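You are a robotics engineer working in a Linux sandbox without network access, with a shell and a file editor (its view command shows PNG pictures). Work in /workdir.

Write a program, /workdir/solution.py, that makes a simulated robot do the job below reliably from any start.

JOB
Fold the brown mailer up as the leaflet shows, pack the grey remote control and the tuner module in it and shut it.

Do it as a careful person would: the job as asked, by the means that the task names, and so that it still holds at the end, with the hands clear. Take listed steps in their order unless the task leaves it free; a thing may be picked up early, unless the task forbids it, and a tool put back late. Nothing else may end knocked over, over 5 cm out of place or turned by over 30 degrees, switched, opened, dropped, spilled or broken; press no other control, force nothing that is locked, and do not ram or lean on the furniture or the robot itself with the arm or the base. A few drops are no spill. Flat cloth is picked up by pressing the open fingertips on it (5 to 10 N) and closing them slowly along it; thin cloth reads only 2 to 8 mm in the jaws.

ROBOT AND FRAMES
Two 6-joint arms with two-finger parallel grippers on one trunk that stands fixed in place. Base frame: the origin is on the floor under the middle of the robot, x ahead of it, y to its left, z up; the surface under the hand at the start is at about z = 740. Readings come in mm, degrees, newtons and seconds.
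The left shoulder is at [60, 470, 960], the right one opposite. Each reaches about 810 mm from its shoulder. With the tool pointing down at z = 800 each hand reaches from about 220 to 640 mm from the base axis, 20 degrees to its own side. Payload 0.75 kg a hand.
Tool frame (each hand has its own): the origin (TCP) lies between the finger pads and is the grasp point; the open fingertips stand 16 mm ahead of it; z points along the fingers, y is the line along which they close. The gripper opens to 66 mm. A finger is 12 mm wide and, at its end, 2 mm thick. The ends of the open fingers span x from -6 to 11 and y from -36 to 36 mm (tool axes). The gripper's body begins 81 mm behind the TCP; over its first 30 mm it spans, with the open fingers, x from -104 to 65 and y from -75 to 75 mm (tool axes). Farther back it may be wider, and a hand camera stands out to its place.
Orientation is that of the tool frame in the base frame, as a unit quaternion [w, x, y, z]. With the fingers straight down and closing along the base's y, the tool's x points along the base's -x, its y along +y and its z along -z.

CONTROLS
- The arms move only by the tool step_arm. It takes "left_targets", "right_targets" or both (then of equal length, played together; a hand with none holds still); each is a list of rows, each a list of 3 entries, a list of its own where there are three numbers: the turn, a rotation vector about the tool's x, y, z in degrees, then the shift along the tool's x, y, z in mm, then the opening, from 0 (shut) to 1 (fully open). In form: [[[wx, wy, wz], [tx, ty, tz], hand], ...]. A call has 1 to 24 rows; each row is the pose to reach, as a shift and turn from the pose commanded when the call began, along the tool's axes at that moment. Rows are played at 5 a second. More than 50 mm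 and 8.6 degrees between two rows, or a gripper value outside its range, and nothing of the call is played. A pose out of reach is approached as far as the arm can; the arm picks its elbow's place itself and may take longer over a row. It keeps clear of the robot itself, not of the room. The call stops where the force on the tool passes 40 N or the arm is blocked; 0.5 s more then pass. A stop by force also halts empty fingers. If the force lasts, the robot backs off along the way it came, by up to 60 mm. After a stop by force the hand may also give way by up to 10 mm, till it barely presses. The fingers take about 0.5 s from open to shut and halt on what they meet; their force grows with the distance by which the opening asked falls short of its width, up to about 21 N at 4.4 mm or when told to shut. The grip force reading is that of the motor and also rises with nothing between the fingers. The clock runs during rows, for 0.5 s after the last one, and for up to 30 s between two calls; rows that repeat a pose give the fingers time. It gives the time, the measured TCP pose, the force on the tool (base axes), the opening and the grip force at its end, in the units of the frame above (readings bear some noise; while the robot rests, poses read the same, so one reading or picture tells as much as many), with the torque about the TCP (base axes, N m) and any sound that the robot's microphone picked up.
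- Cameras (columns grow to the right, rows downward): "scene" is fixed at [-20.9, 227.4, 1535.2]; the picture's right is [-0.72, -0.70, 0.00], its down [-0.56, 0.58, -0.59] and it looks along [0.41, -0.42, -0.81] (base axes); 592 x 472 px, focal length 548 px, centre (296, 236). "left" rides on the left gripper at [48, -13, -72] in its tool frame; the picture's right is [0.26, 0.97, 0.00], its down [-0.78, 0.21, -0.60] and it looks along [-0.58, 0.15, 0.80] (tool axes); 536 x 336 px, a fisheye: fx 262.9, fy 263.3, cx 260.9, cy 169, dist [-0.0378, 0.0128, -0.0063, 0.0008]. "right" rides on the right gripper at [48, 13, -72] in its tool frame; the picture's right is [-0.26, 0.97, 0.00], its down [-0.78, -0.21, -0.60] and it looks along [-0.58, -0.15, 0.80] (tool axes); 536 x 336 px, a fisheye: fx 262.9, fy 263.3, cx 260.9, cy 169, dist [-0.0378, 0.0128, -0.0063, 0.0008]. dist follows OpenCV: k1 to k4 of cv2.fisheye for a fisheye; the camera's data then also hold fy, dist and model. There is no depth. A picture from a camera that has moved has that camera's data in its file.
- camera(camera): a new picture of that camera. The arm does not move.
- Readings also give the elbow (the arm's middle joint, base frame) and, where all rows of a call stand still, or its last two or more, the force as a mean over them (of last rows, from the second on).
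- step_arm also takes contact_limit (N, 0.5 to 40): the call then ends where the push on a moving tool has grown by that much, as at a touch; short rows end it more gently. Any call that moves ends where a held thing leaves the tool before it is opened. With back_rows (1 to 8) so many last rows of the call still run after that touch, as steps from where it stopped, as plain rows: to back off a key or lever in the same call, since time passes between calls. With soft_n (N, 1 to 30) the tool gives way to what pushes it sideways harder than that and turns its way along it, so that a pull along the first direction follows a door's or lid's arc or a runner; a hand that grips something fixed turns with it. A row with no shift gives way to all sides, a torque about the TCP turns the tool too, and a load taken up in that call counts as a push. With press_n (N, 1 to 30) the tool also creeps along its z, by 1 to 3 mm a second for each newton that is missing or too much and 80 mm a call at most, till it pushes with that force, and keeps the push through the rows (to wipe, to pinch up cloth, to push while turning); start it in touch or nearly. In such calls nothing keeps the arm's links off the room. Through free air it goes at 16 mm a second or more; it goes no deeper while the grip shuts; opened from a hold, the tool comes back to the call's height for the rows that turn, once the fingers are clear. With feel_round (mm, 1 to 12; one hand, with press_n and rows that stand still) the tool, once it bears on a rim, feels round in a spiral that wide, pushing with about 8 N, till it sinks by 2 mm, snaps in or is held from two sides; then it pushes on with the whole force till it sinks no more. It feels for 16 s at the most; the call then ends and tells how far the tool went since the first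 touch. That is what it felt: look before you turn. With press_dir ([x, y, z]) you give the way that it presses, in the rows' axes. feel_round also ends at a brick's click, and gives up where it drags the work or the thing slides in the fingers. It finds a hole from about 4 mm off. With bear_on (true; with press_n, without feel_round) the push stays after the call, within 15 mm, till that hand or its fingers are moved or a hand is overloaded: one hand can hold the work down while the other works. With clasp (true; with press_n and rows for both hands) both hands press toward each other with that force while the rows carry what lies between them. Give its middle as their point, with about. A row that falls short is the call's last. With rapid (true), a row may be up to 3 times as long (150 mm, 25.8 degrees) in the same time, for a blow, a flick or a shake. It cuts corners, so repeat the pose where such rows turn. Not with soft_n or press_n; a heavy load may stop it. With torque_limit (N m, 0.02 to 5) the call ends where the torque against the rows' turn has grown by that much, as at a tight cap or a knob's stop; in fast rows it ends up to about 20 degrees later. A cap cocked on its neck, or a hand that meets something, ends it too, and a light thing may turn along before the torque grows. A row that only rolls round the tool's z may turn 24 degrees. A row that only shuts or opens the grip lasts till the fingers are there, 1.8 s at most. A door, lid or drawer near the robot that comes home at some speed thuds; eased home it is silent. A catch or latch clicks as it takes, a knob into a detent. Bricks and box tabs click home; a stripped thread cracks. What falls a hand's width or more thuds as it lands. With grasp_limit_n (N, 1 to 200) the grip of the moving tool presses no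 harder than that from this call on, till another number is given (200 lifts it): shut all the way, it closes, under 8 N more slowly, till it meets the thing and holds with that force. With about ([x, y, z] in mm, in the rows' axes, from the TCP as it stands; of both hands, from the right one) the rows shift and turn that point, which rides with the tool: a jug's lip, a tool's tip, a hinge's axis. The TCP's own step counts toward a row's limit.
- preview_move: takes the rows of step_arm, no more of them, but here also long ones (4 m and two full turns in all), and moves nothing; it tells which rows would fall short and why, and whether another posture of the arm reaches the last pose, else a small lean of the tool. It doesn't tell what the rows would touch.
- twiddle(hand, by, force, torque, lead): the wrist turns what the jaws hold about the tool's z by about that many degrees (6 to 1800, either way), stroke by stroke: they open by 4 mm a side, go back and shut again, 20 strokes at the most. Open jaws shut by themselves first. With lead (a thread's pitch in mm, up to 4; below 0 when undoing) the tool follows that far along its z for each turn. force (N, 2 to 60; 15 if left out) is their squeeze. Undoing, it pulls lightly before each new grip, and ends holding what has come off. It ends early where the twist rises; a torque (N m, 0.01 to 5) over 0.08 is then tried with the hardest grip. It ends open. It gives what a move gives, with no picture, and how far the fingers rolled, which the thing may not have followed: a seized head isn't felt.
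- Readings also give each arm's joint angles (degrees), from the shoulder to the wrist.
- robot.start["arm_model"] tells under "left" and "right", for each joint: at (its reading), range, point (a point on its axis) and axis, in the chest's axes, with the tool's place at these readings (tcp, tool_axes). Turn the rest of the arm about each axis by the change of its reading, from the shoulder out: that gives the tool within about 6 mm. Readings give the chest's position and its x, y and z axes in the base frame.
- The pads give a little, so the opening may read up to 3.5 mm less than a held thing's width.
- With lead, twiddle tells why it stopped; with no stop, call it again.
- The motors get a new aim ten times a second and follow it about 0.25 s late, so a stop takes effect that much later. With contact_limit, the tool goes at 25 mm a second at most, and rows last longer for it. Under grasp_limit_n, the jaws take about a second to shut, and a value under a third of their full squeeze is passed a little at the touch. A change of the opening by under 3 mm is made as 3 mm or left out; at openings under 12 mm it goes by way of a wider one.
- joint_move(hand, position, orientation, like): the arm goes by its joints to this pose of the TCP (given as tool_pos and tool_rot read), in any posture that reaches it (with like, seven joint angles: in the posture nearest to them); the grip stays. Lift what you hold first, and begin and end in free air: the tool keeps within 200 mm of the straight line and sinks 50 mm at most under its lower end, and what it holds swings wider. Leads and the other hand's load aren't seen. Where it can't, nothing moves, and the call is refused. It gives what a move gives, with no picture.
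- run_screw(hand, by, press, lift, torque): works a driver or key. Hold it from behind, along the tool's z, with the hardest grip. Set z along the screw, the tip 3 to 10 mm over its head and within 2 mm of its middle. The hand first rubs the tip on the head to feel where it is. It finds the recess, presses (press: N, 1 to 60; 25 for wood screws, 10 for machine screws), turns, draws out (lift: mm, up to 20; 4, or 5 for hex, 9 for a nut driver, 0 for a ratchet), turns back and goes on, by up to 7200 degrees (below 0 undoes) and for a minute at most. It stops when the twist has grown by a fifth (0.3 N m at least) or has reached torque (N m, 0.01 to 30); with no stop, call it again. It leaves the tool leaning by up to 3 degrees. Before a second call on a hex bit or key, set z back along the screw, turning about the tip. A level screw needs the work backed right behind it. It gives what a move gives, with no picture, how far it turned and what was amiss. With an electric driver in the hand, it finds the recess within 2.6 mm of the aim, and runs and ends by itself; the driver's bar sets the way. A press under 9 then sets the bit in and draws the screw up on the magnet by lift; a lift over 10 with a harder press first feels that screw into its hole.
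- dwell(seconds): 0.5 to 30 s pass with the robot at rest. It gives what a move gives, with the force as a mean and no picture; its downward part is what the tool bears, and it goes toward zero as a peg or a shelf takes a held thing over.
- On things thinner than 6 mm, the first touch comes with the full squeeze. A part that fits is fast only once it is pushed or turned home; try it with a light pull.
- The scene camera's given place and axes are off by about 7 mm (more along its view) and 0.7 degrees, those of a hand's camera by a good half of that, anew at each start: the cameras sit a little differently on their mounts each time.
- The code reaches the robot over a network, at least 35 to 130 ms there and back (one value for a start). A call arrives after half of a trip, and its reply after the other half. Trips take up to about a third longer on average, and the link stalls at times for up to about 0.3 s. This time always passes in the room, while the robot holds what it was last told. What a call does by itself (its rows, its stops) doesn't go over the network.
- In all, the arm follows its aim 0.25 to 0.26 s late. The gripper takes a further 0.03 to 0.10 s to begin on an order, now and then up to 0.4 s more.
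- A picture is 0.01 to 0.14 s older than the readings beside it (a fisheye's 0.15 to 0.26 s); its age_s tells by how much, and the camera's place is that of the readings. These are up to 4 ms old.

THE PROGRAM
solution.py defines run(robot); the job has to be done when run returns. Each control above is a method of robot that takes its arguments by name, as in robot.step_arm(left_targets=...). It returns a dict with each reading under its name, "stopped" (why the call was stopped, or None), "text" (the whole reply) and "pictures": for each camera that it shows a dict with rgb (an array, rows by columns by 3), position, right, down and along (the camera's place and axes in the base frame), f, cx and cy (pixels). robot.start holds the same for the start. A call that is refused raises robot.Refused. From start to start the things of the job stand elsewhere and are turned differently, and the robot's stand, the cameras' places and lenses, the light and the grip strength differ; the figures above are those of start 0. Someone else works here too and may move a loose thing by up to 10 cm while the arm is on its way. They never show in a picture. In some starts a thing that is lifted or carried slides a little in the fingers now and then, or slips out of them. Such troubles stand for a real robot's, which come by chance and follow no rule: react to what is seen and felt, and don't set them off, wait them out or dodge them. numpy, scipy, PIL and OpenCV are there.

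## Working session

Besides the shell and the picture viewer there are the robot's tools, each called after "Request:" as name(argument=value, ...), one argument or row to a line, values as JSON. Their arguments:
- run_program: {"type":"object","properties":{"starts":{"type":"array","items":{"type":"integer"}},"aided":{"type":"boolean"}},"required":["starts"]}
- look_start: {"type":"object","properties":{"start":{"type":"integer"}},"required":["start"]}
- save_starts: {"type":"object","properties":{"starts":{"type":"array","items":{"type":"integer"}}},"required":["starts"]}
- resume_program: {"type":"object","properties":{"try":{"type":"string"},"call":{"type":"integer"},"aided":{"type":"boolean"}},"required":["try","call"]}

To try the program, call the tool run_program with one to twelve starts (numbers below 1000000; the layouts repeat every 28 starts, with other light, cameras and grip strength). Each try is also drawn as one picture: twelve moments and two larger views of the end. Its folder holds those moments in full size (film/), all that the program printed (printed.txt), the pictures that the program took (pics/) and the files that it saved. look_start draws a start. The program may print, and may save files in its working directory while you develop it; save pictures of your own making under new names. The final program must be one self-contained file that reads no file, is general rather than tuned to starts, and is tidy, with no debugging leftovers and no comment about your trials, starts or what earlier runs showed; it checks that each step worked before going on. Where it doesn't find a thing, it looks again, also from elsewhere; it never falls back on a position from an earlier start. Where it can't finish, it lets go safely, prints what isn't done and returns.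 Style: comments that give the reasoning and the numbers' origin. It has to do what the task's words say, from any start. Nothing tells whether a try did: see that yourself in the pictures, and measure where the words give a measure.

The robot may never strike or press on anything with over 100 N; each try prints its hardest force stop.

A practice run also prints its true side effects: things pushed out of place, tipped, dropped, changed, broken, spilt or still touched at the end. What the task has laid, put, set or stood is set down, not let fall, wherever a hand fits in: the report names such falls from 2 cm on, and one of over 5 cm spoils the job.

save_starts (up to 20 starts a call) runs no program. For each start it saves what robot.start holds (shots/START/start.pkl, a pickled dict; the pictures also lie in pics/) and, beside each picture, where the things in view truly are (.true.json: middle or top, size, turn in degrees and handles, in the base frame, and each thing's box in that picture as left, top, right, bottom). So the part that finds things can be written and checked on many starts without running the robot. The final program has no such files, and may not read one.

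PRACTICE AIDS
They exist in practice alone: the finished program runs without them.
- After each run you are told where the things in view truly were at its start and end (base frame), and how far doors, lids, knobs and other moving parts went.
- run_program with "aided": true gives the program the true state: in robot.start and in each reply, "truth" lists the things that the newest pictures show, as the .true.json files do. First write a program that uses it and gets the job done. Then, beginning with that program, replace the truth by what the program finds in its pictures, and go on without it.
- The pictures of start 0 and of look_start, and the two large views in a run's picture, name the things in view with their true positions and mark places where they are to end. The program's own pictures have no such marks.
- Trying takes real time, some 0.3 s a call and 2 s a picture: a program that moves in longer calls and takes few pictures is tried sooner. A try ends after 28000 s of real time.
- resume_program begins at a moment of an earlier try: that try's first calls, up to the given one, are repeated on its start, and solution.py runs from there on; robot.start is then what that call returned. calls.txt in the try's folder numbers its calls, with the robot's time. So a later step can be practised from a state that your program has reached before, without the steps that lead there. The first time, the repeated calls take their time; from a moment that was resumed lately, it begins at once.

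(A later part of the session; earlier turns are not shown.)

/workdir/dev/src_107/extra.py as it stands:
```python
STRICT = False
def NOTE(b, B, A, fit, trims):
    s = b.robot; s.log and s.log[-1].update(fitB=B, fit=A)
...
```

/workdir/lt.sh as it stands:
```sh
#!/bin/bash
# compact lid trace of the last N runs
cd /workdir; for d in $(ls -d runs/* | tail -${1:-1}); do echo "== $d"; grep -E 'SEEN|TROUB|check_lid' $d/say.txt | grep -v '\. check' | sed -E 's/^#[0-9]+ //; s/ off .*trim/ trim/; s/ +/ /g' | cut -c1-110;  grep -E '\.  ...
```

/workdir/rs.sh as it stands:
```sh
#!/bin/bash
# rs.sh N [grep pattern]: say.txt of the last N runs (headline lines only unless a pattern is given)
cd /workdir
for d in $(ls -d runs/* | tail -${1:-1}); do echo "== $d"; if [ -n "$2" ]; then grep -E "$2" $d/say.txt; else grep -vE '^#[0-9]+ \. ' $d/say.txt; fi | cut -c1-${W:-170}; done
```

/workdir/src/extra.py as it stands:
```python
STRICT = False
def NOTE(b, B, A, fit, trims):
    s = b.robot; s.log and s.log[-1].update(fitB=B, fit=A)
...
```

```bash
cd /workdir; ls; wc -l src/*; cat mk.sh; ./rs.sh 6 'TROUB|STOP|GAVE'; ./lt.sh 6 | tail -80
```

```text
__pycache__
an1.py
an2.py
an3.py
cam0.py
clear.py
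dev
dq.py
dry.py
dry2.py
dv.py
fr.py
lidfit.py
lidfit5.py
lidopt.py
lidopt2.py
lidopt3.py
lidopt4.py
lidopt5.py
lidopt6.py
lidopt7.py
lidsim.py
lidsim2.py
lidsim3.py
lidsim4.py
lidsim5.py
lt.sh
mk.sh
pics
pv.py
rs.sh
runs
sag.py
shots
side.py
solution.py
src
srch.py
st.py
start0
sv.py
tg.py
tg2.py
tm.py
tools.py
top.py
tr.py
v
  119 src/a_head.py
   73 src/b_model.py
  283 src/c_vision.py
  302 src/d_arms.py
  145 src/e_bench.py
    4 src/extra.py
  222 src/f_setup.py
  402 src/g_fold.py
  393 src/h_pack.py
  120 src/probe.py
 2063 total
#!/bin/bash
# mk.sh final | mk.sh [until] [run_dir mark]
cd /workdir; cat src/[a-h]_*.py > solution.py
[ "$1" = final ] && exit
cat src/probe.py >> solution.py
echo "UNTIL = '$1'" >> solution.py
if [ -n "$2" ]; then echo "RESUME = ('$2', '$3')" >> solution.py; grep "MARK $3 " runs/$2/say.txt; else echo "RESUME = None" >> solution.py; fi
[ -f src/extra.py ] && cat src/extra.py >> solution.py
python3 -m py_compile solution.py
== runs/108_start33
== runs/108_start34
== runs/108_start35
#298 STOP stopped in row 3 (right hand): the held thing left the tool; the commanded pose 
== runs/108_start37
== runs/108_start58
== runs/108_start60
SURVEY check_lid:4 r True n294 s1.00 e0.21 B [359. -12. -1.] off [-2.3 -7.4 -0.9] lid=87/91 lfear=82/90 rfear=
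 l [-49.8 -1.9 72.1] e [4 1 0] lid=67 tuck=120 B[361 -1 0]
 r [-0.3 3.3 88.6] e [-1 3 -1] 
 l [-59.5 -2.8 69.7] e [-2 0 -4] lid=82 tuck=97 B[362 -3 0]
 r [-4.4 6.1 75.4] e [-2 6 -7] 
 l [-97.3 -2.5 80.1] e [-1 0 -3] lid=91 tuck=89
 r [-8. 5.5 66.4] e [-3 5 -6] 
 r [-7.9 -0.7 68.3] e [-2 -1 0] 
== runs/108_start35
SEEN lid 12/11 tuck 92/91 slid [0.5 1.1] trim [-1.4 -0.1 1. ]
SEEN lid 19/17 tuck 105/104 slid [-0.1 1. ] trim [-2.9 -0.7 0. ]
SEEN lid 30/28 tuck 109/111 slid [0.5 1.2] trim [-2.5 -1.4 -0.2]
SEEN lid 36/34 tuck 116/118 slid [-0.3 0.2] trim [-2.9 -1.2 -1.2]
SEEN lid 44/42 tuck 120/120 slid [-0.7 -0.7] trim [-2.3 0.1 -1.6]
SEEN lid 50/49 tuck 116/121 slid [-0.9 -0.3] trim [-2.5 0.1 -2.1]
SEEN lid 59/57 tuck 121/122 slid [-1. -0.8] trim [-2.9 -0.2 -2.4]
SEEN lid 64/62 tuck 124/122 slid [-1. -1.1] trim [-3.2 0.1 -2.9]
SURVEY check_lid:4 r True n280 s0.99 e0.26 B [359. -8. -1.] off [-4.1 3. 0.4] lid=89/91 lfear=84/90 rfear=82/9
SURVEY check_lid:4 r True n283 s1.00 e0.22 B [358. -8. -1.] off [-3.6 4.1 0.4] lid=89/91 lfear=84/90 rfear=82/
 l [-48.3 0.4 72.3] e [5 1 2] lid=66
 r [-1.6 2.4 87.2] e [-2 2 -3] 
 l [-57.3 -0.6 70.3] e [ 0 1 -1] lid=79 tuck=99 B[363 -11 -1]
 r [-5.9 4.9 76.3] e [-4 5 -6] 
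 l [-96.8 -1.4 78.6] e [-1 1 -2] lid=91 tuck=88
 r [-8.7 4.7 64.4] e [-4 5 -9] 
 r [-8.7 0. 65.5] e [-3 0 -2] 
== runs/108_start37
SEEN lid 14/12 tuck 92/92 slid [-1.6 2.7] trim [ 0. -0.2 1.3]
SEEN lid 19/18 tuck 107/104 slid [-2. 3.8] trim [-1.5 -0.1 -0.2]
SEEN lid 31/29 tuck 108/111 slid [-0.4 2.6] trim [-0.8 0.1 -1. ]
SEEN lid 37/35 tuck 117/120 slid [-1.2 2.7] trim [-1.5 -0.1 -1.9]
SEEN lid 40/38 tuck 119/124 slid [-2.1 2. ] trim [-2.6 -0.3 -1.8]
SEEN lid 51/50 tuck 118/124 slid [-2.5 1.3] trim [-3.1 -0.4 -2.3]
SEEN lid 57/56 tuck 119/124 slid [-2.7 1.5] trim [-4. -0.8 -1.8]
SEEN lid 63/62 tuck 118/124 slid [-2.7 0.9] trim [-4.5 -1.5 -1.6]
SURVEY check_lid:4 r True n276 s0.99 e0.24 B [361. -7. -2.] off [-0.8 -2.3 0.3] lid=89/92 lfear=82/90 rfear=83
SURVEY check_lid:4 r True n267 s1.00 e0.22 B [360. -9. -2.] off [-1.2 -2.5 -0.5] lid=87/91 lfear=82/90 rfear=8
 l [-49.8 2.1 72.1] e [6 3 1] lid=66 tuck=122
 r [ 0.1 1.4 88.2] e [-1 1 -2] 
 l [-61. -0.2 70.8] e [-1 1 -2] lid=82 tuck=97 B[363 -4 -2]
 r [-4. 4.1 75. ] e [-2 4 -8] 
 l [-101.1 -0.9 78.7] e [-2 1 -4] lid=91 tuck=88
 r [-6.5 4.5 66.3] e [-2 5 -7] 
 r [-7.1 -0.6 66.7] e [-1 -1 -1] 
== runs/108_start58
SEEN lid 14/11 tuck 92/93 slid [-0.6 2.1] trim [-2.1 -0.8 -0. ]
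SEEN lid 23/20 tuck 102/102 slid [-0.1 2.3] trim [-2.5 -0.1 -1.7]
SEEN lid 33/30 tuck 112/113 slid [-0.9 3.1] trim [-1.9 0.6 -3. ]
SEEN lid 40/37 tuck 117/118 slid [-0.8 1.6] trim [-1.5 2.2 -4.2]
SEEN lid 44/42 tuck 120/125 slid [-0.6 1. ] trim [-2.4 0.3 -2.3]
SEEN lid 60/49 tuck 120/125 slid [-1.3 -0.2] trim [-3.4 -0.2 -2. ]
SEEN lid 67/57 tuck 122/123 slid [-1.3 0.2] trim [-3.5 -1. -2.3]
SEEN lid 71/62 tuck 122/124 slid [-0.9 -2.7] trim [-4.1 -1.2 -1.7]
SURVEY check_lid:4 r True n285 s1.00 e0.20 B [363. -10. -2.] off [10.1 -0.3 0.3] lid=87/91 lfear=84/90 rfear=8
SURVEY check_lid:4 r True n296 s1.00 e0.20 B [362. -11. -2.] off [ 9. -1.7 0.4] lid=86/91 lfear=84/90 rfear=82
 l [-48.6 -0.7 69.5] e [ 5 3 -2] lid=66 tuck=121
 r [-1.2 2.3 88.7] e [-2 2 -1] 
 l [-58.5 -4.2 69.1] e [-1 1 -5] lid=81 tuck=97 B[354 -9 -2]
 r [-4.4 5. 75. ] e [-2 5 -8] 
 l [-96.5 -5.3 81.7] e [ 0 0 -2] lid=91 tuck=88
 r [-6.5 4.9 65.5] e [-2 5 -7] 
 r [-6.6 -0.8 68.1] e [-1 -1 0] 
== runs/108_start60
SEEN lid 12/11 tuck 92/91 slid [-0.3 0.8] trim [-1.1 -0.9 1.4]
SEEN lid 21/19 tuck 103/102 slid [0.1 1. ] trim [-2.1 -1.4 0.4]
SEEN lid 29/28 tuck 111/112 slid [-0.2 1. ] trim [-2.8 -1.6 -0.9]
SEEN lid 38/36 tuck 117/118 slid [ 1.2 -0.1] trim [-3.1 -1.7 -1.2]
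SEEN lid 44/43 tuck 120/120 slid [0.1 0.1] trim [-2.4 -0.8 -1.8]
SEEN lid 52/51 tuck 120/122 slid [-0.5 -0.8] trim [-2.3 -1. -1.4]
SEEN lid 63/58 tuck 117/122 slid [-0.6 -1.6] trim [-2.4 -0.8 -0.8]
SEEN lid 65/63 tuck 115/124 slid [-0.7 -1.7] trim [-3. -1.4 -0.6]
SURVEY check_lid:4 r True n311 s0.99 e0.23 B [359. -5. -1.] off [-2.7 -6.7 -0.4] lid=85/91 lfear=82/90 rfear=8
SURVEY check_lid:4 r True n282 s0.99 e0.24 B [359. -5. -1.] off [-2.8 -7.1 -0.5] lid=88/91 lfear=82/90 rfear=8
 l [-47.4 -1.1 73.4] e [5 2 1] lid=66 tuck=121
 r [ 1.7 4.9 87.7] e [ 1 5 -2] 
 l [-58.3 -3.5 71.3] e [-2 0 -2] lid=81 tuck=98 B[362 2 -1]
 r [-3.5 6.9 75.2] e [-1 7 -7] 
 l [-98. -2.1 79.8] e [-2 1 -3] lid=91 tuck=88
 r [-5.2 7.4 65.7] e [ 0 7 -7] 
 r [-6.1 1. 67.6] e [0 1 0] 
```

```bash
cd /workdir; cat src/probe.py src/extra.py; grep -n -B12 -A12 'STOP' runs/108_start35/say.txt | cut -c1-220; ls runs/108_start35 runs/108_start35/film
```

```text
# ============================ development probe (not part of the final program)
import pickle, copy, inspect, traceback, time, os, sys
np.set_printoptions(precision=1, suppress=True, linewidth=250)
TN = {n: 'brown mailer ' + {'front': 'front wall', 'back': 'back wall', 'lid': 'lid', 'tuck': 'tuck flap'}.get(
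    n, n.replace('outer', 'outer wall').replace('top', 'wall top').replace('inner', 'inner wall').replace('wing', 'lid wing')) for n in list(PANELS)[1:]}
def short(n): return ''.join(w[0] for w in n.split()[:-1]) + n.split()[-1][:3] if ' ' in n else n
class Spy:
    def __init__(s, robot):
        s.robot, s.start, s.Refused = robot, robot.start, robot.Refused
        s.moves = []; s.n = 0; s.ang = {}; s.B = None; s.things = {}; s.lines = []; s.log = []; s.states = {}; s.shown = {}; s.last = robot.start; s.t0 = time.time(); s.note(robot.start)
    def note(s, r):
        T = r.get('truth')
        if T:
            T = {t['name']: t for t in (T['things'] if isinstance(T, dict) else T)}; s.things.update(T)
            s.ang.update({n: T[k]['now'] for n, k in TN.items() if k in T}); m = T.get('brown mailer')
            if m: s.B = on_table(*m['centre'][:2], m['yaw'] + 90)
        return r
    def call(s, f, k):
        r = s.note(getattr(s.robot, f)(**k)); s.n += 1
        if f != 'camera': s.last = r
        if r.get('stopped'): s.say('STOP', r['stopped'][:80])
        if r.get('heard'): s.say('HEARD', r['heard'])
        for key in r:
            if 'out of reach' in key: s.say('REACH', key[:6], str(r[key])[:150])
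        return r
    def step_arm(s, **k): return s.call('step_arm', k)
    def joint_move(s, **k): s.say('. sync', k['hand']); return s.call('joint_move', k)
    def camera(s, **k): return s.call('camera', k)
    def dwell(s, **k): return s.call('dwell', k)
    def say(s, *a): s.lines.append(f'#{s.n} ' + ' '.join(str(np.round(x, 1)) if isinstance(x, (np.ndarray, float)) else str(x) for x in a))
    def changes(s):
        now = {k: round(v) for k, v in s.ang.items()}; out = ' '.join(f'{short(k)}={v}' for k, v in now.items() if abs(v - s.shown.get(k, 0)) > 1)
        s.shown.update({k: v for k, v in now.items() if abs(v - s.shown.get(k, 0)) > 1})
        if s.B is not None:
            b = vec(*s.B[:2, 3], yaw_of(s.B)).round().astype(int)
            if abs(b - s.shown.get('B', 0)).max() > 1: s.shown['B'] = b; out += f' B{b}'
        return out
def caller():
    skip = ('caller', 'play', 'trace', 'go', 'travel', 'grip', 'press', 'rise', 'park', 'carry', 'step', 'pin_command', 'look', 'survey', 'measure', 'play2', 'wrapped', '<genexpr>', '<listcomp>')
    f = inspect.currentframe()
    while f.f_code.co_name in skip: f = f.f_back
    return f'{f.f_code.co_name}:{f.f_lineno - f.f_code.co_firstlineno}'
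def wrap(cls, name):
    def deco(g):
        f = cls[name] if isinstance(cls, dict) else getattr(cls, name)
        def wrapped(*a, **k): return g(f, *a, **k)
        cls.__setitem__(name, wrapped) if isinstance(cls, dict) else setattr(cls, name, wrapped)
    return deco
@wrap(Rig, 'play')
def play(f, b, paths, *a, **k):
    s = b.robot
    if hasattr(type(s.robot), 'check'): s.robot.check(b, b.orders_for(paths), caller())
    try: return f(b, paths, *a, **k)
    finally:
        for arm in paths:
            q = arm.solve(arm.reading); o = arm.order
            if q is not None: s.moves.append((s.n, arm.name, caller(), o.joints, o.lead, arm.solve(o.command), q, o.row.force))
        for arm in list(paths)[:2 if any(f.function == 'tuck_in' for f in inspect.stack(0)) else 1]:
          if b.B is not None: s.say('.', caller(), arm.name[0], b.tip(arm), 'e', (b.tip(arm) - arm.mirror @ apply(inv(b.B) @ arm.row.pose, TIP)).round().astype(int), 'F', (arm.mirror @ b.B[:3, :3].T @ s.last[arm.name + '_ft_force']).round().astype(int), 'w', arm.width, 'o', int(norm(s.last[b.other(arm).name + '_ft_force'])), s.changes())
@wrap(Rig, 'look')
def look(f, b, arm=None):
    s = b.robot; v = f(b, arm); v.arm = arm
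    s.log.append(dict(n=s.n, cam=arm.name if arm else 'scene', by=caller(), picture=v.picture, camera=v.camera, seen=v.seen > 0, B=b.B, angles=dict(b.angles), tB=s.B, tang=dict(s.ang), things={k: t for k, t in s.things.items() if 'mailer' not in k}, goods=dict(b.goods)))
    return v
def off(s, B): return None if s.B is None else vec(*(inv(s.B) @ B)[:2, 3], yaw_of(inv(s.B) @ B))
FITS = []
@wrap(Fit, '__init__')
def fit_init(f, self, *a): f(self, *a); FITS.append(self)
def fit_says(): x = FITS[-1]; return f'n{x.count} s{x.share:.2f} e{x.error:.2f}'
@wrap(Bench, 'measure')
def measure(f, b, view, B):
    scans = list(b.doubts); ok = f(b, view, B); s = b.robot; s.log[-1].update(fitB=b.B, fit=dict(b.angles), ok=ok, scans=scans)
    s.say('SURVEY', caller(), view.arm.name[0], ok, fit_says(), 'B', vec(*b.B[:2, 3], yaw_of(b.B)).round(), 'off', off(s, b.B), ' '.join(f'{short(k)}={v:.0f}/{s.ang.get(k, -99):.0f}' for k, v in b.angles.items() if (abs(v - s.ang.get(k, v)) > 5 or k in (scans or ()))))
    return ok
@wrap(Bench, 'fit_errors')
def fit_errors(f, b): m = f(b); b.robot.say('. cal', b.sightings[-1].arm.name[0], fit_says(), 'misfit', m, 'off', off(b.robot, b.B)); return m
@wrap(globals(), 'fit_block')
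def _fit_block(f, view, T, size):
    R, fit = f(view, T, size); s = SPY[0]; t = s.things.get('tuner module' if size[0] == 40 else 'grey remote control')
    s.say('BLOCK', caller(), fit_says(), vec(*R[:2, 3], yaw_of(R)).round(), 'off', t and vec(*(R[:2, 3] - t['centre'][:2]), (yaw_of(R) - t['yaw'] + 90) % 180 - 90)); return R, fit
@wrap(globals(), 'find_block')
def _find_block(f, view, size, *a):
    sc, T = f(view, size, *a); SPY[0].say('. find', size[1], f'{sc:.2f}', vec(*T[:2, 3], yaw_of(T)).round()); return sc, T
@wrap(globals(), 'map_table')
def _map_table(f, b, v): f(b, v); b.robot.say('MAP room', b.room, 'edge', b.left_edge)
@wrap(globals(), 'free_spot')
def _free_spot(f, b, *a): r = f(b, *a); b.robot.say('SPOT', a[0], vec(*r)); return r
SPY = []
def freeze(b):
    return dict(known={a.name: a.command_known for a in b.arms}, B=b.B, angles=dict(b.angles), goods=dict(b.goods), places=list(b.places), sightings=[(x.arm.name, *x[1:]) for x in b.sightings], more={k: copy.deepcopy(v) for k, v in vars(b).items() if k not in ('robot', 'movers', 'arms', 'left', 'right', 'sightings', 'B', 'angles', 'goods', 'places')},
                arms=[(a.errors, tuple(a.order.row), tuple(a.order[1:])) for a in b.arms], spy=(b.robot.n, dict(b.robot.ang), b.robot.B, dict(b.robot.things)), last={k: v for k, v in b.robot.last.items() if k != 'pictures'})
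def thaw(b, st):
    b.B, b.angles, b.goods, b.places = st['B'], dict(st['angles']), dict(st['goods']), list(st['places']); vars(b).update(st['more'])
    b.sightings = [Sighting(getattr(b, x[0]), *x[1:]) for x in st['sightings']]
    for a, (e, row, rest) in zip(b.arms, st['arms']): a.errors = e; a.command_known = st.get('known', {}).get(a.name, True); a.order = Order(Row(*row), *rest)
    s = b.robot; s.n, s.ang, s.B, s.things = st['spy']
@wrap(globals(), 'retreat')
def _retreat(f, b):
    e = sys.exc_info()[1]; b.robot.say('TROUBLE', [f'{x.name}:{x.lineno}' for x in traceback.extract_tb(e.__traceback__) if x.name != 'wrapped'][1:], repr(e)[:130]); print(b.robot.lines[-1][-150:])
    if STRICT: raise KeyError('strict')
    f(b)
STRICT = False
def run(robot):
    s = Spy(robot); SPY[:] = [s]; b = Bench(s); names = [f.__name__ for f, _ in STEPS]; first = 0
    try:
        if RESUME:
            thaw(b, pickle.load(open(f'/workdir/runs/{RESUME[0]}/states.pkl', 'rb'))[RESUME[1]]); first = names.index(RESUME[1]) + 1
        if hasattr(type(robot), 'prepare'): first = robot.prepare(b, names, first)
        for f, _ in STEPS[first:]:
            why = attempt(b, f)
            if why: s.say('GAVE UP', f.__name__, why); print(s.lines[-1]); return
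            s.states[f.__name__] = freeze(b); s.say('MARK', f.__name__, 't', s.last.get('t'), f'real {time.time() - s.t0:.0f}', s.changes())
            if f.__name__ == UNTIL: break
        print('ok')
    except Exception as e:
        s.say('FAIL', [f'{x.name}:{x.lineno}' for x in traceback.extract_tb(e.__traceback__) if x.name != 'wrapped'][1:], repr(e)); print(s.lines[-1][-150:])
    finally:
        open('say.txt', 'w').write('\n'.join(s.lines) + '\n'); pickle.dump(s.moves, open('moves.pkl', 'wb')); pickle.dump(s.log, open('log.pkl', 'wb')); pickle.dump(s.states, open('states.pkl', 'wb'))
STRICT = False
def NOTE(b, B, A, fit, trims):
    s = b.robot; s.log and s.log[-1].update(fitB=B, fit=A)
    s.say('SEEN lid %.0f/%.0f tuck %.0f/%.0f' % (A['lid'], s.ang.get('lid', 0), A['tuck'], s.ang.get('tuck', 0)), 'slid', (B - b.B)[:2, 3], 'off', off(s, B), fit_says(), 'trim', trims)
264-#283 SURVEY check_upright:2 r True n255 s0.68 e0.45 B [387. -16.   4.] off [-2.1  5.6  0.4] back=89/87
265-#284 . crease_top:14 r [-35.1 223.3  59.1] e [-1  0  0] F [2 1 3] w 43.9 o 23 
266-#285 . crease_top:15 r [-34.  211.9  21.3] e [0 1 0] F [-5  2  3] w 43.9 o 22 
267-#286 . crease_top:16 r [-33.2 139.8  19.2] e [ 1  3 -1] F [-3  5  3] w 44.0 o 23 rout=3 rtop=2 rinn=36
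268-#287 . crease_top:17 r [-34.1 141.3  34.8] e [ 0  1 -1] F [ 1 -2  2] w 6.6 o 22 rout=26 rinn=30
269-#288 . crease_top:19 r [-34.9 142.1  33.7] e [-1  0 -1] F [ 1 -3  1] w 7.0 o 22 
270-#289 . crease_top:22 r [-33.7 154.3  11.4] e [0 1 2] F [-5  7  4] w 3.2 o 21 rout=8 rtop=78 rinn=26 lout=1
271-#291 . crease_top:24 r [-34.1 133.4  49.1] e [ 0  1 -1] F [ 5 -6 -3] w 2.4 o 22 rfear=85 rout=48 rtop=48 rinn=6
272-#292 . crease_top:26 r [-34.7 133.7  48.5] e [-1  1 -1] F [ 5 -7 -2] w 30.3 o 22 rout=38 rtop=40 rinn=20
273-#293 . crease_top:27 r [-33.6 116.2 135.8] e [ 0 -1 -1] F [ 1  0 -5] w 30.3 o 23  B[391 -20   5]
274-#294 . roll_side:8 r [-21.3 169.9  99. ] e [1 1 0] F [ 6 -3 -5] w 40.3 o 21 back=85
275-#295 . roll_side:9 r [-21.1 170.4  28.5] e [ 1  1 -1] F [-4  2  3] w 40.3 o 23 
276:#298 STOP stopped in row 3 (right hand): the held thing left the tool; the commanded pose 
277-#298 . sync left
278-#299 . sync right
279-#301 . steer_tips:1 r [-22.8  89.3  31.7] e [-1 -2 -1] F [ 6 -9  0] w 9.9 o 21 rfear=90 rout=90 rtop=75 rinn=105 rbear=90
280-#302 HEARD click, click
281-#302 . seat_tabs:5 r [-22.1  89.5  32.7] e [ 0 -1  1] F [-5  7  2] w 8.5 o 21 rtop=81 rinn=100
282-#303 . seat_tabs:6 r [-23.2  89.6  17.7] e [-1 -1  0] F [ 3 -3 16] w 9.0 o 20 
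283-#304 . seat_tabs:7 r [-26.7  91.6  15.2] e [-3  2 -5] F [ 1 -1 -5] w 26.9 o 22 
284-#305 . seat_tabs:8 r [-24.4  88.2  78.5] e [-1 -1 -2] F [ 0  0 -4] w 26.9 o 23 
285-#306 . lock_side:16 r [-39.8 149.1 189.3] e [ 0 -1 -1] F [ 6 -5 -2] w 66.0 o 22 
286-#307 SURVEY lock_side:16 r True n288 s0.91 e0.29 B [388. -15.   5.] off [-2.9  5.6 -0.3] rfear=84/90 rbear=83/90 rout=89/90 rtop=47/80 rinn=30/99
287-#308 . press_top:2 r [-22.1  87.8 120. ] e [0 0 0] F [-5  5  1] w 0.0 o 22 
288-#309 . press_top:3 r [-22.3  87.4  69.2] e [ 0 -1  0] F [ 1 -1  4] w 0.0 o 22 
runs/108_start35:
calls.txt
film
film.png
log.pkl
moves.pkl
pics
printed.txt
say.txt
solution.py
states.pkl

runs/108_start35/film:
00_0s.png
01_31s.png
02_70s.png
03_121s.png
04_175s.png
05_257s.png
06_363s.png
07_508s.png
08_670s.png
09_830s.png
10_976s.png
11_1117s.png
```

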